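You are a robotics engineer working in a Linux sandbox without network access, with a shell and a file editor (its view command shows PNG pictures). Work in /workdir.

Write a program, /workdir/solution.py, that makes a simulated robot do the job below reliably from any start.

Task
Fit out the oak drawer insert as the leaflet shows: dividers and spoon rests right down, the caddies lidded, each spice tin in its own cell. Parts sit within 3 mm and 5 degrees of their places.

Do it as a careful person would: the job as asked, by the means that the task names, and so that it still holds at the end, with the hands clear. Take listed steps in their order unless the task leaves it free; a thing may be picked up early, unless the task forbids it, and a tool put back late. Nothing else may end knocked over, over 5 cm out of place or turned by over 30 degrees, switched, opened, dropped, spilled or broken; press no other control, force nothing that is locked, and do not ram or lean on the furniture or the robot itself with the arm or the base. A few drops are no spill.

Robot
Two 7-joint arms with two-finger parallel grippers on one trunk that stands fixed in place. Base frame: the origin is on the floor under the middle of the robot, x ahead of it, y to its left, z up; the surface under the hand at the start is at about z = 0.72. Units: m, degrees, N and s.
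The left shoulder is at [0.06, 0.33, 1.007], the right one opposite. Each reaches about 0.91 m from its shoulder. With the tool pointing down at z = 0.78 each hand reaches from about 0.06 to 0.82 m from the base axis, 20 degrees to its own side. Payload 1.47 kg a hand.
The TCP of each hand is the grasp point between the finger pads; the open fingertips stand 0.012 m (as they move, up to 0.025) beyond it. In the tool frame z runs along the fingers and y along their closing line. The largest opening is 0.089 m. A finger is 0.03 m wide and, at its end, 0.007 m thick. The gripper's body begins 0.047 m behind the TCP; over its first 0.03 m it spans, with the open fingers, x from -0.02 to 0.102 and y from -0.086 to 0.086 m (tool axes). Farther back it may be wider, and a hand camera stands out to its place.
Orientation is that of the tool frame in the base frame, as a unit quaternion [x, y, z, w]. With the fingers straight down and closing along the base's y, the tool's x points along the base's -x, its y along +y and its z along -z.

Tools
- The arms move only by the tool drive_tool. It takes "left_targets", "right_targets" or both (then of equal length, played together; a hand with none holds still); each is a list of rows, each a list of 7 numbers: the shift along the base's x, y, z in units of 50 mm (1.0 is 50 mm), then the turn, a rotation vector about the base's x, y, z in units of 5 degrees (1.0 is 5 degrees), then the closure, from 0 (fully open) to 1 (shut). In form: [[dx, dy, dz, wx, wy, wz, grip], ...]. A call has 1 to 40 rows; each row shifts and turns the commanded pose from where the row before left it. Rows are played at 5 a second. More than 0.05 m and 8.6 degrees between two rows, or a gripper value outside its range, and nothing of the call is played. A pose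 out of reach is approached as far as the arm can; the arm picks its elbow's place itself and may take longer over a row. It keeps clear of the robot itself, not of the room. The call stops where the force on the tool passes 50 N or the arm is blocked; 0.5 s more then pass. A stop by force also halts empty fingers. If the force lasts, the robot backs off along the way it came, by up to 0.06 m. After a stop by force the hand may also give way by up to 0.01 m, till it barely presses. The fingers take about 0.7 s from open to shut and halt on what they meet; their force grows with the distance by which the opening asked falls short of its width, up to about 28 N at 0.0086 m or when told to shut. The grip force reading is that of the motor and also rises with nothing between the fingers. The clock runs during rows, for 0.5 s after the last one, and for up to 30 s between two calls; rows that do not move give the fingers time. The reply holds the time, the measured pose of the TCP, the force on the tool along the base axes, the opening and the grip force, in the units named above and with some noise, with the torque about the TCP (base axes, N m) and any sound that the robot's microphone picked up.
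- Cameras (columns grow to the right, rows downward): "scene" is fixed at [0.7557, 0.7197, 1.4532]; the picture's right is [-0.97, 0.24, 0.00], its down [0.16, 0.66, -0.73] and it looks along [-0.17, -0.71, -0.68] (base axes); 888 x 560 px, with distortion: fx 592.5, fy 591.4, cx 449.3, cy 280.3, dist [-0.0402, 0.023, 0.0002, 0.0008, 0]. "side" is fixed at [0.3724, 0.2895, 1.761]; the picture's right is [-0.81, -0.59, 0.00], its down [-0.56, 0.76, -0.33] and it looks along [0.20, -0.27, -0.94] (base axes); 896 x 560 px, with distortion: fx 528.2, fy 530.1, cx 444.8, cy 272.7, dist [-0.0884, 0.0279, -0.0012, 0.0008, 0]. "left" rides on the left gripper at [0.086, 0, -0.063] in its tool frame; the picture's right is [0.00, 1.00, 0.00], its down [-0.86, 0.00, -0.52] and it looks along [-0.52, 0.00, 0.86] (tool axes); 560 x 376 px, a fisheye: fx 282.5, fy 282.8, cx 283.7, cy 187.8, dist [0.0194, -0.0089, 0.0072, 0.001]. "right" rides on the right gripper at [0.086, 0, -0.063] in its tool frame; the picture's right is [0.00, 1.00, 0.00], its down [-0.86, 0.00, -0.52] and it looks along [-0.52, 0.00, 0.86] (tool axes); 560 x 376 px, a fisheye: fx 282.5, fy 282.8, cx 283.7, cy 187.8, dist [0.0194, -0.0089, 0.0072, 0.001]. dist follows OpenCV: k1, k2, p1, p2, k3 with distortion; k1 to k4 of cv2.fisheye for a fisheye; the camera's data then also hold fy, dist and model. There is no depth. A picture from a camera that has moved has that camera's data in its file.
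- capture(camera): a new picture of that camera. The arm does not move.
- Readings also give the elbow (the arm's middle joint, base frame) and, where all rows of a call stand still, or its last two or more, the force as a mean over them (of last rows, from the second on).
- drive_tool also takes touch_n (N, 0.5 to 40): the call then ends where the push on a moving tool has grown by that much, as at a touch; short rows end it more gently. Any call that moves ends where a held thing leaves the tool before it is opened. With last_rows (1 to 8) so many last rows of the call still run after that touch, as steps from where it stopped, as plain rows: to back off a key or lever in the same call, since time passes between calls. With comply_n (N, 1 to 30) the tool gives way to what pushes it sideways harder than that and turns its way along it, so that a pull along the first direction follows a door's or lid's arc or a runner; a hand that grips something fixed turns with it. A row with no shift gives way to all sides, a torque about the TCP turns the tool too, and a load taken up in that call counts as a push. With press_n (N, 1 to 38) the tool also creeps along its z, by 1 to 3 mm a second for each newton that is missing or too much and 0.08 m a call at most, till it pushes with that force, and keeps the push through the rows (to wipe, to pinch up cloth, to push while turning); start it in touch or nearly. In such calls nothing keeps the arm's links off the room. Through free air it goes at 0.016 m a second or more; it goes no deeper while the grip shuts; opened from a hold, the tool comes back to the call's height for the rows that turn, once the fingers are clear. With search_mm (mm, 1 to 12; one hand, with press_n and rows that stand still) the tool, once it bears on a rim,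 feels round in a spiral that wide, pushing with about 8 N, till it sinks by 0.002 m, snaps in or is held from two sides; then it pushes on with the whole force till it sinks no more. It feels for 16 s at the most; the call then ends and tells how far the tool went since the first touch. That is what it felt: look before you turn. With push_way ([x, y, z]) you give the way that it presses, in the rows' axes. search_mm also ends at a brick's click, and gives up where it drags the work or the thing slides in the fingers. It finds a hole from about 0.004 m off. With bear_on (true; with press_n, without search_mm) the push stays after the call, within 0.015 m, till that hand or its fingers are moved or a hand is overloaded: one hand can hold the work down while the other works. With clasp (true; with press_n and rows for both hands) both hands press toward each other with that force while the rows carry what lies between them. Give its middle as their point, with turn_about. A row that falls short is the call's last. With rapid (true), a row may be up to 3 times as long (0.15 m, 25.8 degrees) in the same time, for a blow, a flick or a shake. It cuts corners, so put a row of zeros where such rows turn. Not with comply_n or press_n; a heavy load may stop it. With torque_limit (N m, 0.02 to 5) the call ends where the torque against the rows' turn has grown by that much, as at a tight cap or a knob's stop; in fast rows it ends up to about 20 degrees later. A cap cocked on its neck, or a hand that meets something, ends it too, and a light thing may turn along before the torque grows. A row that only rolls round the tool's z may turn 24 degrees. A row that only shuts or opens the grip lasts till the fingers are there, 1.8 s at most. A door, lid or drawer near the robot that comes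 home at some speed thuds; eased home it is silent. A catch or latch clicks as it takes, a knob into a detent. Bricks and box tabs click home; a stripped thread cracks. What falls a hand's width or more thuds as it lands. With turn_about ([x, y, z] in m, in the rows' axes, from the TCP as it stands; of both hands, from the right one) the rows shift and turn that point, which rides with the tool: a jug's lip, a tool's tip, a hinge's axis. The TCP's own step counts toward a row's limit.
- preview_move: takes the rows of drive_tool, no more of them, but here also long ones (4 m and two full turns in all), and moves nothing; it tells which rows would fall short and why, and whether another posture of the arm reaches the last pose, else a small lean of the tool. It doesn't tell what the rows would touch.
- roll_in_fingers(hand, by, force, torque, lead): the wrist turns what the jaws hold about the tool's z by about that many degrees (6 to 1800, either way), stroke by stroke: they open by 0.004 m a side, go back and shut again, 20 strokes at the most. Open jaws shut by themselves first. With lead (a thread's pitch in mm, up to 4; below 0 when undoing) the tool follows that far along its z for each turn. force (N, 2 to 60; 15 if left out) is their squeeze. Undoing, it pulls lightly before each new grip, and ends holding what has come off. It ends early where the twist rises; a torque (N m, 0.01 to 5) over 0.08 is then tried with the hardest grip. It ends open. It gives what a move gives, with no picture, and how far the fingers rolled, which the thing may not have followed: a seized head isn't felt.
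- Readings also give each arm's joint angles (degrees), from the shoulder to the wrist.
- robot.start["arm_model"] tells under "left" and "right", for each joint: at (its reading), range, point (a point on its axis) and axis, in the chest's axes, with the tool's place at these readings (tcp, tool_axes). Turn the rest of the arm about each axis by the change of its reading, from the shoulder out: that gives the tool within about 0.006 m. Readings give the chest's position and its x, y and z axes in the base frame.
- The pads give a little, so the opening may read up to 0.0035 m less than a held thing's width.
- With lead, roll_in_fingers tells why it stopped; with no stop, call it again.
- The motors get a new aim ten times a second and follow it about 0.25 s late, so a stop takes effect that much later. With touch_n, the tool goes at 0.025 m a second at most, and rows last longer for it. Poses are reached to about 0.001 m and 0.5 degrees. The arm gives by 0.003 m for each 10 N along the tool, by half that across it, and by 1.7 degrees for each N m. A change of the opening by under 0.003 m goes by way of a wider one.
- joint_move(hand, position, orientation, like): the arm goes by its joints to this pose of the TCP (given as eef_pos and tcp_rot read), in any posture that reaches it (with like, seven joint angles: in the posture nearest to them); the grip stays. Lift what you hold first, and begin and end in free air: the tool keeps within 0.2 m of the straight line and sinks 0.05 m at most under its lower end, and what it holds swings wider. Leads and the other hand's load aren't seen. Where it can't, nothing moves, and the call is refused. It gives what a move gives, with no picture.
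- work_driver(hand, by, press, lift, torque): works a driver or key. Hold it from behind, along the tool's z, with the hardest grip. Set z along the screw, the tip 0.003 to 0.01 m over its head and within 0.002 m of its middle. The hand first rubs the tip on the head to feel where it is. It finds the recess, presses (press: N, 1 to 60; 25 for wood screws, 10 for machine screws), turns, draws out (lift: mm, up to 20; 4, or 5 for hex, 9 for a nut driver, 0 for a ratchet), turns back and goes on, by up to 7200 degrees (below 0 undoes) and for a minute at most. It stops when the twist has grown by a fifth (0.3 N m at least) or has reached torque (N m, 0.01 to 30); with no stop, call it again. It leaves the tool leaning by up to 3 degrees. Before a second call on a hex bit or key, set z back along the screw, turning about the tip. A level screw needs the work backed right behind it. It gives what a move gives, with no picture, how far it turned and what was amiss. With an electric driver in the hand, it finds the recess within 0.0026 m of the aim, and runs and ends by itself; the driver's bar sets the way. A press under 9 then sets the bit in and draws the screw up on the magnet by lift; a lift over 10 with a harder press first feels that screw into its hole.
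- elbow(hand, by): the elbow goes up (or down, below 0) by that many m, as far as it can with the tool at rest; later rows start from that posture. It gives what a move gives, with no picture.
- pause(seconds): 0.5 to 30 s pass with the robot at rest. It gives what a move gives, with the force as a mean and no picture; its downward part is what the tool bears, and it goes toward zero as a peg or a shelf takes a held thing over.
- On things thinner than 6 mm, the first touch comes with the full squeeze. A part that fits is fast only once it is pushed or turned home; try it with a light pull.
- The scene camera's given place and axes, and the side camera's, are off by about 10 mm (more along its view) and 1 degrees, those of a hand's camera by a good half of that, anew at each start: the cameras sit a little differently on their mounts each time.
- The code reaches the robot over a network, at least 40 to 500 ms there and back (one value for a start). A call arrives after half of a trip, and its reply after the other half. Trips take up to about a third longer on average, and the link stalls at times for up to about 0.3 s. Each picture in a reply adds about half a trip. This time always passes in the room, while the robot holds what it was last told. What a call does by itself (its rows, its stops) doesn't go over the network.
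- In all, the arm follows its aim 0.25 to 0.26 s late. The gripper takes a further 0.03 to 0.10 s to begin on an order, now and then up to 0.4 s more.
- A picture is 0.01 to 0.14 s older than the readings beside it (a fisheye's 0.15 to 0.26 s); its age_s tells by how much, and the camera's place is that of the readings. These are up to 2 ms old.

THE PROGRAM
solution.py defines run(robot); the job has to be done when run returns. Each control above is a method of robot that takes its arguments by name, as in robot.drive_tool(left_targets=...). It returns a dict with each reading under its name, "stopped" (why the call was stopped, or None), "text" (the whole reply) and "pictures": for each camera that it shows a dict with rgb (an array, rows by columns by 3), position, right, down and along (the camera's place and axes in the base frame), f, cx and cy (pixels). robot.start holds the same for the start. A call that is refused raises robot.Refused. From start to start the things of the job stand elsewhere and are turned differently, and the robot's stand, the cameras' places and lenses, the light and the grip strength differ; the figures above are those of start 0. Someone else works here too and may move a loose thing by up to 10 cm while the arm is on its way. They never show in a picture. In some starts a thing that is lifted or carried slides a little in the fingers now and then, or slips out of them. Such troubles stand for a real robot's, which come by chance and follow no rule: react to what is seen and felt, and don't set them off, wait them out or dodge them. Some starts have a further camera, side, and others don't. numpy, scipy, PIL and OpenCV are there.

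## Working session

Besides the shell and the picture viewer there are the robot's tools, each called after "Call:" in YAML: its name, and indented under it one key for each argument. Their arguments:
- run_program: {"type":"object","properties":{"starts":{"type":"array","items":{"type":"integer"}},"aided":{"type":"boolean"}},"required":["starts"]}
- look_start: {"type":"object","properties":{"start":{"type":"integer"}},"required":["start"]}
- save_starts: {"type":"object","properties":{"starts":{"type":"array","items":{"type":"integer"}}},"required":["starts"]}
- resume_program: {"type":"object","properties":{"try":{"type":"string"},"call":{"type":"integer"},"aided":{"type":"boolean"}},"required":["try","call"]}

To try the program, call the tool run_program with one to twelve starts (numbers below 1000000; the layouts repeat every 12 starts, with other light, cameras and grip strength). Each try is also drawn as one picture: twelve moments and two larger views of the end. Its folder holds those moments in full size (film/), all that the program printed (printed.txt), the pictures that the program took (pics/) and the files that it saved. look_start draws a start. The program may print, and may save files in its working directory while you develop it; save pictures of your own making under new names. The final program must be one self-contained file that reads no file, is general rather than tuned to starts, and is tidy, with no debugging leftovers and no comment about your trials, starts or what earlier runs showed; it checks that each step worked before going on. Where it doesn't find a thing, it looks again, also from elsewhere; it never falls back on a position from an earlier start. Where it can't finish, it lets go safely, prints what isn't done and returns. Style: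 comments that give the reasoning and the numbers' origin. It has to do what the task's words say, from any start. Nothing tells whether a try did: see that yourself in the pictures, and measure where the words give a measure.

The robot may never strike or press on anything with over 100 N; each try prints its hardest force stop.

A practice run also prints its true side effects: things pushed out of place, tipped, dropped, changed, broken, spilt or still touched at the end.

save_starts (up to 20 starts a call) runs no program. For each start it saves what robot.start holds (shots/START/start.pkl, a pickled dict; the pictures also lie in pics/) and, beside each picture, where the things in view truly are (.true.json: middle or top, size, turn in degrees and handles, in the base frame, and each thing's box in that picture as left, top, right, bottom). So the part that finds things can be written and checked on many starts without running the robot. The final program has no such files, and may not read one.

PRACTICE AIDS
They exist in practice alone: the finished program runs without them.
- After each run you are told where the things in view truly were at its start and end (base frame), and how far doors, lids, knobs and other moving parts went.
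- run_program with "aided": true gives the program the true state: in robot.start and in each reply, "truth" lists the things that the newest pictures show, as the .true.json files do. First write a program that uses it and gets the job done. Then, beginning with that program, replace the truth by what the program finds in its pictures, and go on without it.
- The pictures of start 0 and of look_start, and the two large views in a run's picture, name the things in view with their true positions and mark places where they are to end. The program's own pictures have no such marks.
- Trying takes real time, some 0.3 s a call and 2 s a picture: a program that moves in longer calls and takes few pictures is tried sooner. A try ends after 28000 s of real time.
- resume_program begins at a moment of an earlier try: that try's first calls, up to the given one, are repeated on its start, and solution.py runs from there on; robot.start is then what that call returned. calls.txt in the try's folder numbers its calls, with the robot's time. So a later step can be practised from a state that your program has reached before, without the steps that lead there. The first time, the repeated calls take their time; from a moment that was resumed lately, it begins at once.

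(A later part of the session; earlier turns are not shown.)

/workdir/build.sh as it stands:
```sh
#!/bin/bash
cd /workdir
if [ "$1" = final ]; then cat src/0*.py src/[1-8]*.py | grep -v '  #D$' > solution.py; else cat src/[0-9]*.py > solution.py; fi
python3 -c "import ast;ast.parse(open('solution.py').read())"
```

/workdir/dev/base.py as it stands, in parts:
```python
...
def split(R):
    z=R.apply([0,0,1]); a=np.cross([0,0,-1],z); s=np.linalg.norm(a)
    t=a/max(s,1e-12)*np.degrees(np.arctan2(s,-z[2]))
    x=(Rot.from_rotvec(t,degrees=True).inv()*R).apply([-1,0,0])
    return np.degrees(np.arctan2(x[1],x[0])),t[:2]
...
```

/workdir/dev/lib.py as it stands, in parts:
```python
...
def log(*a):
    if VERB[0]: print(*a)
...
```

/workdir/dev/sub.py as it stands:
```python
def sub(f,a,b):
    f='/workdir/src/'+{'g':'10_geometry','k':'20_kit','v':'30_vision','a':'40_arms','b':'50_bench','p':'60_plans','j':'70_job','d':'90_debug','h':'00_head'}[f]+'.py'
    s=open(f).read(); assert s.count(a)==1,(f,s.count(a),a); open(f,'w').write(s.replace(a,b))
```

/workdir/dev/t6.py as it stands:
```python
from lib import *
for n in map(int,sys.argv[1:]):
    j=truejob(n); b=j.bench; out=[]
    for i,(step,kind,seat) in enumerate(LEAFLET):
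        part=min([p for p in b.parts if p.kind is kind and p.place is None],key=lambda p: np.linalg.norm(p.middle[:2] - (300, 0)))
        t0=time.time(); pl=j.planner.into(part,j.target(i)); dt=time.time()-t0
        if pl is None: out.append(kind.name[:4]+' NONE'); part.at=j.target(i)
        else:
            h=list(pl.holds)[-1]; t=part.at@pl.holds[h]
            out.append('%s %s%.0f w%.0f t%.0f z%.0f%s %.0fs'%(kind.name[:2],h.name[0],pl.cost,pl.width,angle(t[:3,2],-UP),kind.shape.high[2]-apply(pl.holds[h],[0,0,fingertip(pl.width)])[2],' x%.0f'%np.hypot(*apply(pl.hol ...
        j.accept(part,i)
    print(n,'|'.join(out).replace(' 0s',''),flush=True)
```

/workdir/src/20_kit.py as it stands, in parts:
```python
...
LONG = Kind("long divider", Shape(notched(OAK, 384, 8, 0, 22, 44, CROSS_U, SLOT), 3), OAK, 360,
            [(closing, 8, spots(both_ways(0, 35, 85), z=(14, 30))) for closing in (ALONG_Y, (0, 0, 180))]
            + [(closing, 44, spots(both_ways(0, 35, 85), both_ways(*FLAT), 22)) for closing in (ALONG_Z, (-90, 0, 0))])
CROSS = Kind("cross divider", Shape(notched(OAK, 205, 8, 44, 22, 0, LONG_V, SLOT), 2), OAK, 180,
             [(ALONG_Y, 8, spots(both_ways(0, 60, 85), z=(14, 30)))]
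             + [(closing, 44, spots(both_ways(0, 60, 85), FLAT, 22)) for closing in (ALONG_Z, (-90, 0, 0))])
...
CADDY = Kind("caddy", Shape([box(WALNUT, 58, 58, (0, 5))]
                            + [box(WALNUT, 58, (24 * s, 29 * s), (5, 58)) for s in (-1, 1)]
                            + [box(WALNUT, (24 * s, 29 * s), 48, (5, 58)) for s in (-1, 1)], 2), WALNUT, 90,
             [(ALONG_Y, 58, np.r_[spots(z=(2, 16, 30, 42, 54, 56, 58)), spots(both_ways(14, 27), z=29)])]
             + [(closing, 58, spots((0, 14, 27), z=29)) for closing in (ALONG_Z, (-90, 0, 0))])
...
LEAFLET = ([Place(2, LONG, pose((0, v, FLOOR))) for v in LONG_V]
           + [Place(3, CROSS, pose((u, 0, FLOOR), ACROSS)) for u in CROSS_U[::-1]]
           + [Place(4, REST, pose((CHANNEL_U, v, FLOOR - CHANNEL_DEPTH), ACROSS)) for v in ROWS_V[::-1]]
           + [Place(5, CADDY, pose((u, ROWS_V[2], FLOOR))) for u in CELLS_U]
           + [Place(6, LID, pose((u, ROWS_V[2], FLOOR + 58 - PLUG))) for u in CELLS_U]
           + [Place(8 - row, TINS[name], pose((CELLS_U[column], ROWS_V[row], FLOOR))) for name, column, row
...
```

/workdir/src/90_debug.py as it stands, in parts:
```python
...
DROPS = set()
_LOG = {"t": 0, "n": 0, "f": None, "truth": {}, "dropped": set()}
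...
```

View /workdir/view/a.png

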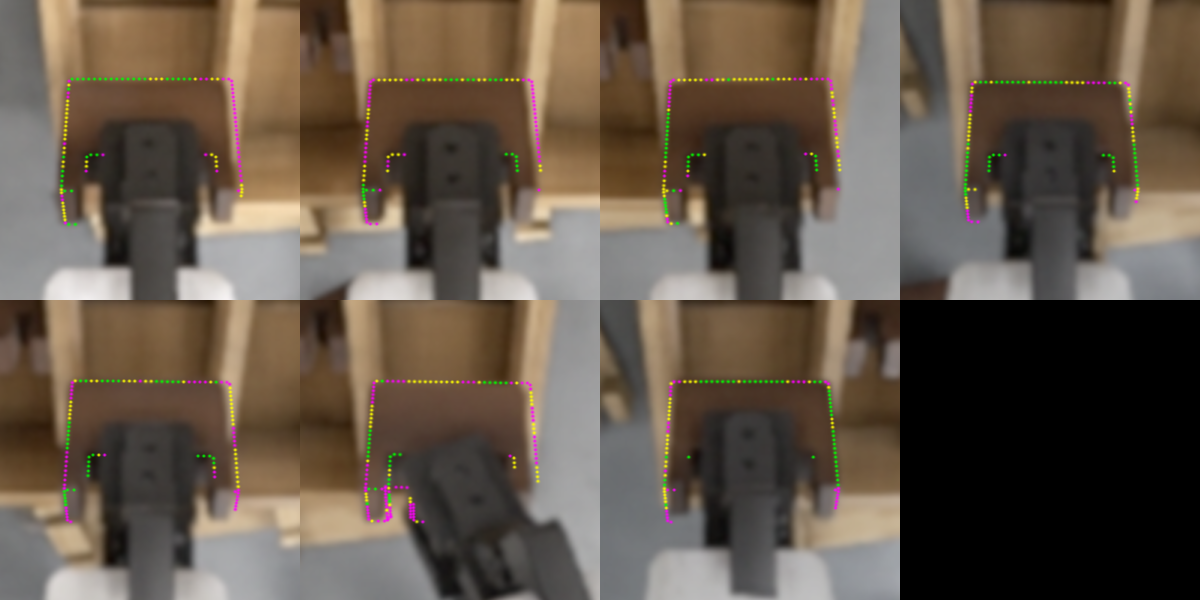

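```bash
cd /workdir/dev; python3 - <<'E'
from sub import sub
sub('j','''        """Look at a finished step from all round. Spoon rests, lids and tins lie open to whatever
        happens later, so they are looked at every time."""''','''        """Look at a finished step from all round, and again at the lids and tins next to it,
        which the fingers may have shifted."""''')
sub('j','''            if number is not None and (LEAFLET[number].step == step or part.kind not in (LONG, CROSS, CADDY)):''','''            if number is not None and (LEAFLET[number].step == step or step >= 7 and LEAFLET[number].step >= 6):''')
sub('d','''    if n in DROPS and n not in _LOG["dropped"]:''','''    if "drops" not in _LOG:
        _LOG["drops"] = {int(rng.choice(c)) for c, p in DROPS if rng.uniform() < p}
        log("DROPS", _LOG["drops"])
    if n in _LOG["drops"] and n not in _LOG["dropped"]:''')
sub('d','DROPS = set()','DROPS = [((0,1),.4),((2,3),.6),((4,5,6),.4),((7,8),.7),((9,10),.8),((11,12,13,14),.5)]')
E
python3 t6.py 0 3 8 | sed 's/ t0//g; s/ w8//g; s/ w56//g; s/ w58//g; s/ w16//g; s/ w20//g; s/ [0-9]s//g'; cd ..; ./build.sh
```

```text
0 lo r18 t15 z19|lo r31 t20 z19|cr l6 z22|cr l6 z22|sp l7 z30|sp l6 z30|sp l8 t22 z13|ca r11 z10|ca r11 z10|li r11 t15 z7|li r11 t8 z10|pe r9 z13|pa r10 z13 x8|th r9 z13|cu r9 z13
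3 lo r15 t15 z19|lo r31 t20 z19|cr l7 t15 z22|cr l6 z22|sp l7 z30|sp l6 z30|sp l7 t8 z30|ca r10 z10|ca r12 z10|li r11 t15 z7|li r11 t8 z10|pe r9 z13|pa r10 z13 x8|th r9 z13|cu r9 z13
8 lo r18 t10 z19|lo r31 t20 z19|cr l7 t15 z22|cr l6 z22|sp l7 t8 z30|sp l6 z30|sp l6 z30|ca r13 z10|ca r11 z10|li r11 t15 z7|li r11 t8 z10|pe r9 z13|pa r10 z13 x8|th r9 z13|cu r9 z13
```

Call:
run_program:
  starts: [15,16,17,18,19,20,21,22]
  aided: true

```text
start 15: the program ran to its end; ended at 643 s after 395 calls; force stops 0; side effects: none; picture: runs/014_start15/film.png
truly, at the start (base frame, m): oak drawer insert middle [0.577, -0.003, 0.748], turned -85.0 degrees; long divider middle [0.75, -0.01, 0.747], turned -90.0 degrees; cross divider middle [0.615, 0.29, 0.747], turned 0.0 degrees; long divider middle [0.792, -0.01, 0.747], turned -90.0 degrees; cross divider middle [0.615, 0.246, 0.747], turned 0.0 degrees; spoon rest middle [0.506, 0.365, 0.745], turned -27.0 degrees; spoon rest middle [0.605, 0.367, 0.745], turned -24.0 degrees; spoon rest middle [0.768, 0.377, 0.745], turned -11.0 degrees; pepper tin middle [0.429, -0.313, 0.751], turned -128.0 degrees; paprika tin middle [0.608, -0.29, 0.751], turned -107.0 degrees; thyme tin middle [0.547, -0.387, 0.751], turned -54.0 degrees; curry tin middle [0.523, -0.275, 0.751], turned -90.0 degrees; walnut caddy middle [0.693, -0.291, 0.749], turned -91.0 degrees; caddy lid middle [0.776, -0.257, 0.733], turned -103.0 degrees; walnut caddy middle [0.648, -0.377, 0.749], turned -74.0 degrees; caddy lid middle [0.743, -0.401, 0.733], turned -74.0 degrees
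truly, at the end (base frame, m): oak drawer insert middle [0.577, -0.004, 0.748], turned -85.0 degrees; long divider middle [0.543, -0.006, 0.754], turned -85.0 degrees; cross divider middle [0.616, 0.32, 0.734], turned 0.0 degrees; long divider middle [0.611, -0.001, 0.754], turned -85.0 degrees; cross divider middle [0.588, -0.127, 0.754], turned 5.0 degrees; spoon rest middle [0.371, 0.001, 0.745], turned -12.0 degrees; spoon rest middle [0.37, 0.099, 0.745], turned -24.0 degrees; spoon rest middle [0.371, -0.101, 0.745], turned -11.0 degrees; pepper tin middle [0.429, -0.313, 0.751], turned -128.0 degrees; paprika tin middle [0.608, -0.29, 0.751], turned -107.0 degrees; thyme tin middle [0.547, -0.387, 0.751], turned -54.0 degrees; curry tin middle [0.523, -0.275, 0.751], turned -90.0 degrees; walnut caddy middle [0.693, -0.291, 0.749], turned -91.0 degrees; caddy lid middle [0.776, -0.257, 0.733], turned -103.0 degrees; walnut caddy middle [0.648, -0.377, 0.749], turned -74.0 degrees; caddy lid middle [0.743, -0.401, 0.733], turned -74.0 degrees
Mishap: the cross divider has left the fingers
Mishap: dropped on purpose
Not done: cross divider, cross divider, spoon rest, spoon rest, spoon rest, caddy, caddy, lid, lid, pepper tin, paprika tin, thyme tin, curry tin

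start 16: the program ran to its end; ended at 1994 s after 973 calls; force stops 0; side effects: none; picture: runs/014_start16/film.png
truly, at the start (base frame, m): oak drawer insert middle [0.555, -0.005, 0.748], turned -104.0 degrees; long divider middle [0.75, -0.01, 0.747], turned -90.0 degrees; cross divider middle [0.615, 0.29, 0.747], turned 0.0 degrees; long divider middle [0.792, -0.01, 0.747], turned -90.0 degrees; cross divider middle [0.615, 0.246, 0.747], turned 0.0 degrees; spoon rest middle [0.5, 0.367, 0.745], turned -26.0 degrees; spoon rest middle [0.598, 0.361, 0.745], turned 18.0 degrees; spoon rest middle [0.72, 0.334, 0.745], turned -29.0 degrees; pepper tin middle [0.403, -0.326, 0.751], turned -91.0 degrees; paprika tin middle [0.594, -0.292, 0.751], turned -94.0 degrees; thyme tin middle [0.508, -0.387, 0.751], turned -83.0 degrees; curry tin middle [0.51, -0.294, 0.751], turned -83.0 degrees; walnut caddy middle [0.674, -0.293, 0.749], turned -93.0 degrees; caddy lid middle [0.773, -0.258, 0.733], turned -94.0 degrees; walnut caddy middle [0.63, -0.4, 0.749], turned -86.0 degrees; caddy lid middle [0.777, -0.36, 0.733], turned -121.0 degrees
truly, at the end (base frame, m): oak drawer insert middle [0.555, -0.005, 0.748], turned -104.0 degrees; long divider middle [0.522, 0.003, 0.754], turned -104.0 degrees; cross divider middle [0.542, -0.059, 0.754], turned -14.0 degrees; long divider middle [0.589, -0.014, 0.754], turned -104.0 degrees; cross divider middle [0.525, -0.126, 0.754], turned -14.0 degrees; spoon rest middle [0.645, 0.069, 0.751], turned -14.0 degrees; spoon rest middle [0.579, 0.086, 0.751], turned -14.0 degrees; spoon rest middle [0.511, 0.104, 0.751], turned -14.0 degrees; pepper tin middle [0.533, -0.093, 0.763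], turned -96.0 degrees; paprika tin middle [0.516, -0.16, 0.763], turned -88.0 degrees; thyme tin middle [0.465, -0.075, 0.763], turned 156.0 degrees; curry tin middle [0.449, -0.142, 0.763], turned -82.0 degrees; walnut caddy middle [0.584, -0.176, 0.761], turned -14.0 degrees; caddy lid middle [0.6, -0.108, 0.797], turned -104.0 degrees; walnut caddy middle [0.6, -0.109, 0.761], turned -14.0 degrees; caddy lid middle [0.583, -0.176, 0.797], turned -104.0 degrees
Mishap: dropped on purpose
Mishap: dropped on purpose
Mishap: the caddy isn't where it was
Mishap: dropped on purpose
Mishap: dropped on purpose
Mishap: dropped on purpose
All parts are in their places.

start 17: the program ran to its end; ended at 1585 s after 863 calls; force stops 0; side effects: none; picture: runs/014_start17/film.png
truly, at the start (base frame, m): oak drawer insert middle [0.548, 0.003, 0.748], turned -97.0 degrees; long divider middle [0.75, -0.01, 0.747], turned -90.0 degrees; cross divider middle [0.615, 0.29, 0.747], turned 0.0 degrees; long divider middle [0.792, -0.01, 0.747], turned -90.0 degrees; cross divider middle [0.615, 0.246, 0.747], turned 0.0 degrees; spoon rest middle [0.506, 0.391, 0.745], turned -11.0 degrees; spoon rest middle [0.634, 0.396, 0.745], turned -12.0 degrees; spoon rest middle [0.771, 0.315, 0.745], turned 21.0 degrees; pepper tin middle [0.387, -0.356, 0.751], turned -83.0 degrees; paprika tin middle [0.603, -0.264, 0.751], turned -81.0 degrees; thyme tin middle [0.542, -0.398, 0.751], turned -61.0 degrees; curry tin middle [0.476, -0.269, 0.751], turned -93.0 degrees; walnut caddy middle [0.692, -0.282, 0.749], turned -109.0 degrees; caddy lid middle [0.776, -0.268, 0.733], turned -85.0 degrees; walnut caddy middle [0.668, -0.411, 0.749], turned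 -61.0 degrees; caddy lid middle [0.761, -0.392, 0.733], turned -81.0 degrees
truly, at the end (base frame, m): oak drawer insert middle [0.548, 0.003, 0.748], turned -97.0 degrees; long divider middle [0.514, 0.008, 0.754], turned -97.0 degrees; cross divider middle [0.541, -0.052, 0.754], turned -7.0 degrees; long divider middle [0.582, -0.001, 0.754], turned -97.0 degrees; cross divider middle [0.532, -0.12, 0.754], turned -7.0 degrees; spoon rest middle [0.628, 0.088, 0.751], turned -7.0 degrees; spoon rest middle [0.559, 0.096, 0.751], turned -7.0 degrees; spoon rest middle [0.492, 0.105, 0.751], turned -7.0 degrees; pepper tin middle [0.537, -0.086, 0.763], turned -78.0 degrees; paprika tin middle [0.529, -0.155, 0.763], turned 173.0 degrees; thyme tin middle [0.469, -0.077, 0.763], turned -60.0 degrees; curry tin middle [0.461, -0.145, 0.763], turned -99.0 degrees; walnut caddy middle [0.605, -0.094, 0.761], turned -97.0 degrees; caddy lid middle [0.606, -0.094, 0.797], turned -97.0 degrees; walnut caddy middle [0.597, -0.163, 0.761], turned -7.0 degrees; caddy lid middle [0.598, -0.163, 0.797], turned -97.0 degrees
Mishap: dropped on purpose
Mishap: dropped on purpose
Mishap: the caddy isn't where it was
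Mishap: dropped on purpose
Mishap: dropped on purpose
All parts are in their places.

start 18: the program ran to its end; ended at 1596 s after 919 calls; force stops 0; side effects: none; picture: runs/014_start18/film.png
truly, at the start (base frame, m): oak drawer insert middle [0.591, 0.012, 0.748], turned -83.0 degrees; long divider middle [0.75, -0.01, 0.747], turned -90.0 degrees; cross divider middle [0.615, 0.29, 0.747], turned 0.0 degrees; long divider middle [0.792, -0.01, 0.747], turned -90.0 degrees; cross divider middle [0.615, 0.246, 0.747], turned 0.0 degrees; spoon rest middle [0.483, 0.337, 0.745], turned -31.0 degrees; spoon rest middle [0.56, 0.33, 0.745], turned 3.0 degrees; spoon rest middle [0.693, 0.416, 0.745], turned 14.0 degrees; pepper tin middle [0.432, -0.251, 0.751], turned -83.0 degrees; paprika tin middle [0.596, -0.277, 0.751], turned -90.0 degrees; thyme tin middle [0.594, -0.376, 0.751], turned -123.0 degrees; curry tin middle [0.522, -0.279, 0.751], turned -85.0 degrees; walnut caddy middle [0.696, -0.263, 0.749], turned -93.0 degrees; caddy lid middle [0.79, -0.261, 0.733], turned -82.0 degrees; walnut caddy middle [0.688, -0.357, 0.749], turned -92.0 degrees; caddy lid middle [0.777, -0.389, 0.733], turned -92.0 degrees
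truly, at the end (base frame, m): oak drawer insert middle [0.591, 0.012, 0.748], turned -83.0 degrees; long divider middle [0.557, 0.009, 0.754], turned -83.0 degrees; cross divider middle [0.598, -0.042, 0.754], turned 7.0 degrees; long divider middle [0.626, 0.017, 0.754], turned -83.0 degrees; cross divider middle [0.607, -0.11, 0.754], turned 7.0 degrees; spoon rest middle [0.65, 0.114, 0.751], turned 7.0 degrees; spoon rest middle [0.58, 0.107, 0.751], turned -173.0 degrees; spoon rest middle [0.512, 0.097, 0.751], turned 7.0 degrees; pepper tin middle [0.603, -0.076, 0.763], turned -81.0 degrees; paprika tin middle [0.611, -0.144, 0.763], turned -91.0 degrees; thyme tin middle [0.533, -0.085, 0.763], turned -117.0 degrees; curry tin middle [0.541, -0.153, 0.763], turned -84.0 degrees; walnut caddy middle [0.672, -0.068, 0.761], turned -83.0 degrees; caddy lid middle [0.673, -0.068, 0.797], turned -83.0 degrees; walnut caddy middle [0.679, -0.137, 0.761], turned -83.0 degrees; caddy lid middle [0.679, -0.137, 0.797], turned -83.0 degrees
Mishap: dropped on purpose
Mishap: dropped on purpose
Mishap: dropped on purpose
Mishap: dropped on purpose
All parts are in their places.

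start 19: the program ran to its end; ended at 2115 s after 1120 calls; force stops 0; side effects: none; picture: runs/014_start19/film.png
truly, at the start (base frame, m): oak drawer insert middle [0.581, 0.005, 0.748], turned -98.0 degrees; long divider middle [0.75, -0.01, 0.747], turned -90.0 degrees; cross divider middle [0.615, 0.29, 0.747], turned 0.0 degrees; long divider middle [0.792, -0.01, 0.747], turned -90.0 degrees; cross divider middle [0.615, 0.246, 0.747], turned 0.0 degrees; spoon rest middle [0.434, 0.364, 0.745], turned -28.0 degrees; spoon rest middle [0.558, 0.356, 0.745], turned 37.0 degrees; spoon rest middle [0.806, 0.361, 0.745], turned 1.0 degrees; pepper tin middle [0.426, -0.352, 0.751], turned -67.0 degrees; paprika tin middle [0.619, -0.284, 0.751], turned -89.0 degrees; thyme tin middle [0.509, -0.395, 0.751], turned -98.0 degrees; curry tin middle [0.478, -0.26, 0.751], turned -100.0 degrees; walnut caddy middle [0.696, -0.282, 0.749], turned -95.0 degrees; caddy lid middle [0.777, -0.256, 0.733], turned -96.0 degrees; walnut caddy middle [0.674, -0.416, 0.749], turned -92.0 degrees; caddy lid middle [0.758, -0.412, 0.733], turned -82.0 degrees
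truly, at the end (base frame, m): oak drawer insert middle [0.581, 0.005, 0.748], turned -98.0 degrees; long divider middle [0.615, 0.0, 0.754], turned -98.0 degrees; cross divider middle [0.573, -0.049, 0.754], turned -8.0 degrees; long divider middle [0.547, 0.01, 0.754], turned -98.0 degrees; cross divider middle [0.564, -0.118, 0.754], turned -8.0 degrees; spoon rest middle [0.662, 0.089, 0.751], turned -8.0 degrees; spoon rest middle [0.594, 0.099, 0.751], turned -8.0 degrees; spoon rest middle [0.527, 0.107, 0.751], turned -8.0 degrees; pepper tin middle [0.426, -0.352, 0.751], turned -67.0 degrees; paprika tin middle [0.619, -0.284, 0.751], turned -89.0 degrees; thyme tin middle [0.509, -0.395, 0.751], turned -98.0 degrees; curry tin middle [0.478, -0.26, 0.751], turned -100.0 degrees; walnut caddy middle [0.638, -0.094, 0.761], turned -8.0 degrees; caddy lid middle [0.717, -0.126, 0.735], turned -91.0 degrees; walnut caddy middle [0.627, -0.162, 0.761], turned -98.0 degrees; caddy lid middle [0.299, -0.001, 0.733], turned -82.0 degrees
Mishap: dropped on purpose
Mishap: the fingers met something by the long divider
Mishap: the fingers didn't get the long divider
Mishap: dropped on purpose
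Mishap: dropped on purpose
Mishap: dropped on purpose
Mishap: dropped on purpose
Mishap: the fingers met something by the lid
Not done: lid, lid, pepper tin, paprika tin, thyme tin, curry tin

start 20: the program ran to its end; ended at 1601 s after 937 calls; force stops 0; side effects: none; picture: runs/014_start20/film.png
truly, at the start (base frame, m): oak drawer insert middle [0.6, -0.01, 0.748], turned -95.0 degrees; long divider middle [0.75, -0.01, 0.747], turned -90.0 degrees; cross divider middle [0.615, 0.29, 0.747], turned 0.0 degrees; long divider middle [0.792, -0.01, 0.747], turned -90.0 degrees; cross divider middle [0.615, 0.246, 0.747], turned 0.0 degrees; spoon rest middle [0.546, 0.353, 0.745], turned 28.0 degrees; spoon rest middle [0.628, 0.368, 0.745], turned -1.0 degrees; spoon rest middle [0.625, 0.426, 0.745], turned -32.0 degrees; pepper tin middle [0.424, -0.337, 0.751], turned -71.0 degrees; paprika tin middle [0.606, -0.265, 0.751], turned -84.0 degrees; thyme tin middle [0.516, -0.371, 0.751], turned -64.0 degrees; curry tin middle [0.513, -0.285, 0.751], turned -87.0 degrees; walnut caddy middle [0.685, -0.265, 0.749], turned -87.0 degrees; caddy lid middle [0.783, -0.275, 0.733], turned -83.0 degrees; walnut caddy middle [0.61, -0.405, 0.749], turned -62.0 degrees; caddy lid middle [0.762, -0.414, 0.733], turned -91.0 degrees
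truly, at the end (base frame, m): oak drawer insert middle [0.6, -0.01, 0.748], turned -95.0 degrees; long divider middle [0.566, -0.007, 0.754], turned -95.0 degrees; cross divider middle [0.595, -0.064, 0.754], turned -5.0 degrees; long divider middle [0.634, -0.013, 0.754], turned -95.0 degrees; cross divider middle [0.589, -0.134, 0.754], turned -5.0 degrees; spoon rest middle [0.677, 0.078, 0.751], turned -5.0 degrees; spoon rest middle [0.609, 0.084, 0.751], turned -5.0 degrees; spoon rest middle [0.541, 0.09, 0.751], turned -5.0 degrees; pepper tin middle [0.591, -0.099, 0.763], turned -66.0 degrees; paprika tin middle [0.585, -0.167, 0.763], turned -83.0 degrees; thyme tin middle [0.524, -0.092, 0.763], turned -69.0 degrees; curry tin middle [0.517, -0.161, 0.763], turned -82.0 degrees; walnut caddy middle [0.654, -0.174, 0.761], turned -96.0 degrees; caddy lid middle [0.66, -0.105, 0.797], turned -96.0 degrees; walnut caddy middle [0.66, -0.104, 0.761], turned -6.0 degrees; caddy lid middle [0.654, -0.174, 0.797], turned -95.0 degrees
Mishap: dropped on purpose
Mishap: dropped on purpose
Mishap: the caddy isn't where it was
Mishap: dropped on purpose
Mishap: dropped on purpose
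Mishap: dropped on purpose
All parts are in their places.

start 21: the program ran to its end; ended at 602 s after 325 calls; force stops 0; side effects: none; picture: runs/014_start21/film.png
truly, at the start (base frame, m): oak drawer insert middle [0.549, -0.022, 0.748], turned -94.0 degrees; long divider middle [0.75, -0.01, 0.747], turned -90.0 degrees; cross divider middle [0.615, 0.29, 0.747], turned 0.0 degrees; long divider middle [0.792, -0.01, 0.747], turned -90.0 degrees; cross divider middle [0.615, 0.246, 0.747], turned 0.0 degrees; spoon rest middle [0.424, 0.354, 0.745], turned 37.0 degrees; spoon rest middle [0.573, 0.392, 0.745], turned 9.0 degrees; spoon rest middle [0.726, 0.394, 0.745], turned -18.0 degrees; pepper tin middle [0.508, -0.41, 0.751], turned -79.0 degrees; paprika tin middle [0.596, -0.281, 0.751], turned -99.0 degrees; thyme tin middle [0.606, -0.406, 0.751], turned -89.0 degrees; curry tin middle [0.425, -0.282, 0.751], turned -111.0 degrees; walnut caddy middle [0.705, -0.288, 0.749], turned -82.0 degrees; caddy lid middle [0.791, -0.286, 0.733], turned -95.0 degrees; walnut caddy middle [0.687, -0.397, 0.749], turned -79.0 degrees; caddy lid middle [0.781, -0.37, 0.733], turned -87.0 degrees
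truly, at the end (base frame, m): oak drawer insert middle [0.549, -0.022, 0.748], turned -94.0 degrees; long divider middle [0.515, -0.02, 0.754], turned -94.0 degrees; cross divider middle [0.615, 0.29, 0.747], turned 0.0 degrees; long divider middle [0.819, -0.009, 0.735], turned -90.0 degrees; cross divider middle [0.615, 0.246, 0.747], turned 0.0 degrees; spoon rest middle [0.424, 0.354, 0.745], turned 37.0 degrees; spoon rest middle [0.573, 0.392, 0.745], turned 9.0 degrees; spoon rest middle [0.726, 0.394, 0.745], turned -18.0 degrees; pepper tin middle [0.508, -0.41, 0.751], turned -79.0 degrees; paprika tin middle [0.596, -0.281, 0.751], turned -99.0 degrees; thyme tin middle [0.606, -0.406, 0.751], turned -89.0 degrees; curry tin middle [0.425, -0.282, 0.751], turned -111.0 degrees; walnut caddy middle [0.303, 0.147, 0.749], turned -156.0 degrees; caddy lid middle [0.335, -0.001, 0.733], turned -5.0 degrees; walnut caddy middle [0.687, -0.397, 0.749], turned -79.0 degrees; caddy lid middle [0.781, -0.37, 0.733], turned -86.0 degrees
Mishap: dropped on purpose
Mishap: dropped on purpose
Mishap: the caddy has left the fingers
Mishap: no grip suits the cross divider
Mishap: no grip suits the cross divider
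Mishap: no grip suits the cross divider
Mishap: no grip suits the cross divider
Mishap: no grip suits the cross divider
Not done: long divider, long divider, cross divider, cross divider, spoon rest, spoon rest, spoon rest, caddy, caddy, lid, lid, pepper tin, paprika tin, thyme tin, curry tin

start 22: the program ran to its end; ended at 845 s after 412 calls; force stops 0; side effects: none; picture: runs/014_start22/film.png
truly, at the start (base frame, m): oak drawer insert middle [0.546, -0.017, 0.748], turned -94.0 degrees; long divider middle [0.75, -0.01, 0.747], turned -90.0 degrees; cross divider middle [0.615, 0.29, 0.747], turned 0.0 degrees; long divider middle [0.792, -0.01, 0.747], turned -90.0 degrees; cross divider middle [0.615, 0.246, 0.747], turned 0.0 degrees; spoon rest middle [0.451, 0.379, 0.745], turned -38.0 degrees; spoon rest middle [0.575, 0.404, 0.745], turned -2.0 degrees; spoon rest middle [0.791, 0.231, 0.745], turned 36.0 degrees; pepper tin middle [0.492, -0.374, 0.751], turned -93.0 degrees; paprika tin middle [0.615, -0.285, 0.751], turned -88.0 degrees; thyme tin middle [0.601, -0.379, 0.751], turned -120.0 degrees; curry tin middle [0.446, -0.271, 0.751], turned -88.0 degrees; walnut caddy middle [0.702, -0.293, 0.749], turned -94.0 degrees; caddy lid middle [0.781, -0.288, 0.733], turned -88.0 degrees; walnut caddy middle [0.695, -0.374, 0.749], turned -90.0 degrees; caddy lid middle [0.781, -0.393, 0.733], turned -105.0 degrees
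truly, at the end (base frame, m): oak drawer insert middle [0.546, -0.017, 0.748], turned -94.0 degrees; long divider middle [0.512, -0.015, 0.754], turned -94.0 degrees; cross divider middle [0.61, 0.209, 0.724], turned 0.0 degrees; long divider middle [0.581, -0.019, 0.754], turned -94.0 degrees; cross divider middle [0.539, -0.14, 0.754], turned -4.0 degrees; spoon rest middle [0.335, 0.1, 0.745], turned -31.0 degrees; spoon rest middle [0.575, 0.404, 0.745], turned -2.0 degrees; spoon rest middle [0.335, 0.0, 0.745], turned 35.0 degrees; pepper tin middle [0.492, -0.374, 0.751], turned -93.0 degrees; paprika tin middle [0.615, -0.285, 0.751], turned -88.0 degrees; thyme tin middle [0.601, -0.379, 0.751], turned -120.0 degrees; curry tin middle [0.446, -0.271, 0.751], turned -88.0 degrees; walnut caddy middle [0.702, -0.293, 0.749], turned -94.0 degrees; caddy lid middle [0.781, -0.288, 0.733], turned -88.0 degrees; walnut caddy middle [0.695, -0.374, 0.749], turned -90.0 degrees; caddy lid middle [0.781, -0.393, 0.733], turned -105.0 degrees
Mishap: dropped on purpose
Mishap: dropped on purpose
Not done: cross divider, cross divider, spoon rest, spoon rest, spoon rest, caddy, caddy, lid, lid, pepper tin, paprika tin, thyme tin, curry tin
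```

```bash
cd /workdir; ls -l --time-style=full-iso runs/014_*/log.txt | awk '{print $7}' | cut -c1-5 | tr '\n' ' '; echo; for s in 15 21 22; do echo "--- $s"; ./lg 014 $s | grep -v 'find \|confirm\|accept\|measure\|lowered\|hand fit\|hunt' | sed -n '/MISHAP/,$p' | cut -c1-120 | head -32; done; ./lg 014 19 | grep -v 'find \|accept\|measure\|lowered\|hand fit\|hunt' | awk '/==== step 9/{p=1} p' | cut -c1-120 | head -60
```

```text
08:18 08:39 08:33 08:35 08:40 08:34 08:15 08:20 
--- 15
c217 MISHAP the cross divider has left the fingers
c220 search cross divider [614. 290. 819.]
c235 fallen cross divider 0.69 616.1 301.4 745.5 yaw 179.9 tilt 120.5
c235 ==== step 3 cross divider
c235 plan spoon rest 6 19.5 {'left': ([-27. 0. -0.] [-0. 0. 51.])}
c245 DROP spoon rest 0
c247 MISHAP dropped on purpose
c250 search spoon rest [494. 336. 822.]
c267 fallen spoon rest 0.73 524.2 358.1 719.7 yaw 168.1 tilt 0
c267 ==== step 3 cross divider
c267 plan spoon rest 6 19.5 {'left': ([-12. -0. -0.] [-0. 0. 51.])}
c284 ==== step 3 cross divider
c284 plan spoon rest 6 19.5 {'left': ([-24. 0. -0.] [-0. 0. 51.])}
c302 ==== step 3 cross divider
c302 plan spoon rest 9.6 19.5 {'left': ([-11. -0. -0.] [-18. 0. 45.])}
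c319 ==== step 3 cross divider
c319 plan spoon rest 6.1 19.5 {'left': ([-11. 0. 0.] [ 0. -0. 45.])}
c337 ==== step 3 cross divider
c337 plan spoon rest 6.1 19.5 {'left': ([-11. 0. 0.] [ 0. -0. 45.])}
c356 ==== step 3 cross divider
c356 plan spoon rest 6.1 19.5 {'left': ([-11. 0. 0.] [ 0. -0. 45.])}
c373 ==== step 3 cross divider
c373 plan spoon rest 6.1 19.5 {'left': ([-11. 0. 0.] [ 0. -0. 45.])}
--- 21
c144 MISHAP dropped on purpose
c147 search long divider [762. -11. 819.]
c161 fallen long divider 0.64 797.3 -8.9 740.9 yaw -89.9 tilt 112.2
c161 ==== step 1 long divider
c161 plan lid 12.5 16 {'right': ([ -4. -1. -15.] [ 0. 4. 42.])}
c178 ==== step 1 long divider
c178 plan caddy 9.8 58 {'right': ([98. 8. 1.] [ -0. -29. 42.])}
c189 DROP caddy 0
c191 MISHAP dropped on purpose
c194 search caddy [ 691. -273. 827.]
c211 fallen caddy 0.84 752.9 -294.7 719.9 yaw 36.5 tilt 0
c211 ==== step 1 long divider
c211 plan caddy 21.1 58 {'right': ([ 37. 27. -36.] [-9. 0. 65.])}
c223 take over left [ 40. -20. 35.] 58 [32. -0. 41.]
c236 MISHAP the caddy has left the fingers
c239 search caddy [337. 199. 827.]
c253 fallen caddy 0.76 303.1 147.4 719.9 yaw 24.2 tilt 0
c253 ==== step 1 long divider
c253 MISHAP no grip suits the cross divider
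c253 search cross divider [615. 246. 747.]
c270 fallen cross divider 0.81 615.2 246.4 725.2 yaw 0 tilt 0.2
c270 ==== step 1 long divider
c270 MISHAP no grip suits the cross divider
c270 search cross divider [615. 246. 747.]
c288 fallen cross divider 0.81 615.1 246.4 725.5 yaw 0 tilt 0.2
c288 ==== step 1 long divider
c288 MISHAP no grip suits the cross divider
c288 search cross divider [615. 246. 747.]
c303 fallen cross divider 0.82 615.1 246.6 725.2 yaw 0 tilt 0.4
c303 ==== step 1 long divider
c303 MISHAP no grip suits the cross divider
c303 search cross divider [615. 246. 747.]
--- 22
c220 MISHAP dropped on purpose
c223 search cross divider [604. 230. 819.]
c238 fallen cross divider 0.76 610.1 231 723.9 yaw 0.2 tilt 90
c238 ==== step 3 cross divider
c238 plan spoon rest 9 58.8 {'left': ([-54. -12. -9.] [ 0. 8. 35.])}
c255 ==== step 3 cross divider
c255 plan spoon rest 6 19.5 {'left': ([-38. 0. -0.] [-0. 0. 51.])}
c266 DROP spoon rest 0.44
c268 MISHAP dropped on purpose
c271 search spoon rest [391. 232. 823.]
c290 fallen spoon rest 0.72 372.2 271.3 730.1 yaw 148.8 tilt 90
c290 ==== step 3 cross divider
c290 plan spoon rest 21.2 58.8 {'left': ([59. 0. -0.] [ 0. 18. 10.])}
c302 take over right [20. 34. 20.] 19.5 [-20. 0. 61.]
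c320 ==== step 3 cross divider
c320 plan spoon rest 6 19.5 {'left': ([-31. 0. 0.] [-0. 0. 45.])}
c339 ==== step 3 cross divider
c339 plan spoon rest 6 19.5 {'left': ([-31. 0. 0.] [-0. 0. 45.])}
c357 ==== step 3 cross divider
c357 plan spoon rest 6 19.5 {'left': ([-31. 0. 0.] [-0. 0. 45.])}
c374 ==== step 3 cross divider
c374 plan spoon rest 6 19.5 {'left': ([-31. 0. 0.] [-0. 0. 45.])}
c391 ==== step 3 cross divider
c391 plan spoon rest 6 19.5 {'left': ([-31. 0. 0.] [-0. 0. 45.])}
c784 ==== step 9 lid
c784 plan lid 10.9 16 {'right': ([ -7. -2. -15.] [ 0. 4. 42.])}
c791 confirm lid 0.7 [-0.69 0.14 0.04 -0 -0 0.32]
c798 DROP lid 0.72
c800 MISHAP dropped on purpose
c803 search lid [ 659. -117. 818.]
c821 confirm insert 0.73 [0.12 -0.07 0.1 0 -0.01 -0]
c821 fallen lid 0.66 714.7 -119.3 746.4 yaw 89.2 tilt 152.8
c821 ==== step 9 lid
c821 plan lid 10.7 16 {'right': ([ 8. 1. -8.] [-2. 0. 41.])}
c827 confirm lid 0.79 [-0.05 0.24 0.18 -0 0 0.08]
c840 ==== step 9 lid
c840 plan lid 10.5 16 {'right': ([53. -6. 5.] [ 2. 2. 41.])}
c844 confirm lid 0.69 [-0.06 0.4 -0.14 -0 -0 0.19]
c856 ==== step 10 lid
c856 plan lid 10.5 16 {'right': ([53. -6. 5.] [ 2. 2. 41.])}
c861 confirm lid 0.69 [-0.42 0.53 -0.1 0 0 0.23]
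c872 ==== step 10 lid
c872 plan lid 10.5 16 {'right': ([53. -6. 5.] [ 2. 2. 41.])}
c878 confirm lid 0.68 [-0.6 0.19 -0.09 -0 0 -0.03]
c890 ==== step 10 lid
c890 plan lid 10.5 16 {'right': ([53. -6. 5.] [ 2. 2. 41.])}
c896 confirm lid 0.71 [-0.58 0.38 -0.06 -0 0 -0.46]
c909 ==== step 9 lid
c909 plan lid 10.5 16 {'right': ([53. -6. 5.] [ 2. 2. 41.])}
c915 confirm lid 0.69 [-0.75 0.27 -0.1 0 0 0.01]
c927 ==== step 9 lid
c927 plan lid 10.5 16 {'right': ([53. -6. 5.] [ 2. 2. 41.])}
c932 confirm lid 0.68 [-0.83 -0.14 -0.09 -0 0 -0.13]
c945 ==== step 9 lid
c945 plan lid 10.5 16 {'right': ([53. -6. 5.] [ 2. 2. 41.])}
c950 confirm lid 0.66 [-1.2 0.33 -0.08 -0 0 -0.09]
c963 ==== step 10 lid
c963 plan lid 10.5 16 {'right': ([53. -6. 5.] [ 2. 2. 41.])}
c969 confirm lid 0.68 [-0.04 1.21 -0.07 -0 0 -0.56]
c980 ==== step 10 lid
c980 plan lid 10.5 16 {'right': ([53. -6. 5.] [ 2. 2. 41.])}
c985 confirm lid 0.68 [-0.43 0.09 -0.11 0 0 -0.2]
c998 ==== step 10 lid
c998 plan lid 10.5 16 {'right': ([53. -6. 5.] [ 2. 2. 41.])}
c1004 confirm lid 0.66 [-0.84 0.31 -0.14 0 0 -0.53]
c1016 ==== step 9 lid
c1016 plan lid 10.5 16 {'right': ([53. -6. 5.] [ 2. 2. 41.])}
c1022 confirm lid 0.67 [-0.48 0.33 -0.11 0 0 0.24]
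c1036 ==== step 9 lid
c1036 plan lid 10.5 16 {'right': ([53. -6. 5.] [ 2. 2. 41.])}
c1041 confirm lid 0.66 [-0.56 0.26 -0.1 0 0 -0.23]
c1053 ==== step 9 lid
c1053 plan lid 10.5 16 {'right': ([53. -6. 5.] [ 2. 2. 41.])}
c1059 confirm lid 0.68 [-0.44 0.9 -0.11 0 0 -0.23]
c1072 ==== step 10 lid
c1072 plan lid 10.5 16 {'right': ([53. -6. 5.] [ 2. 2. 41.])}
c1077 confirm lid 0.71 [-0.61 0.95 -0.09 0 0 -0.21]
c1089 ==== step 10 lid
c1089 plan lid 10.5 16 {'right': ([53. -6. 5.] [ 2. 2. 41.])}
c1095 confirm lid 0.68 [-0.22 0.37 -0.12 0 0 -0.43]
c1108 ==== step 10 lid
c1108 plan lid 10.5 16 {'right': ([53. -6. 5.] [ 2. 2. 41.])}
c1113 confirm lid 0.67 [-1.52 -0.92 -0.04 -0 0 0.02]
c1116 MISHAP the fingers met something by the lid
```

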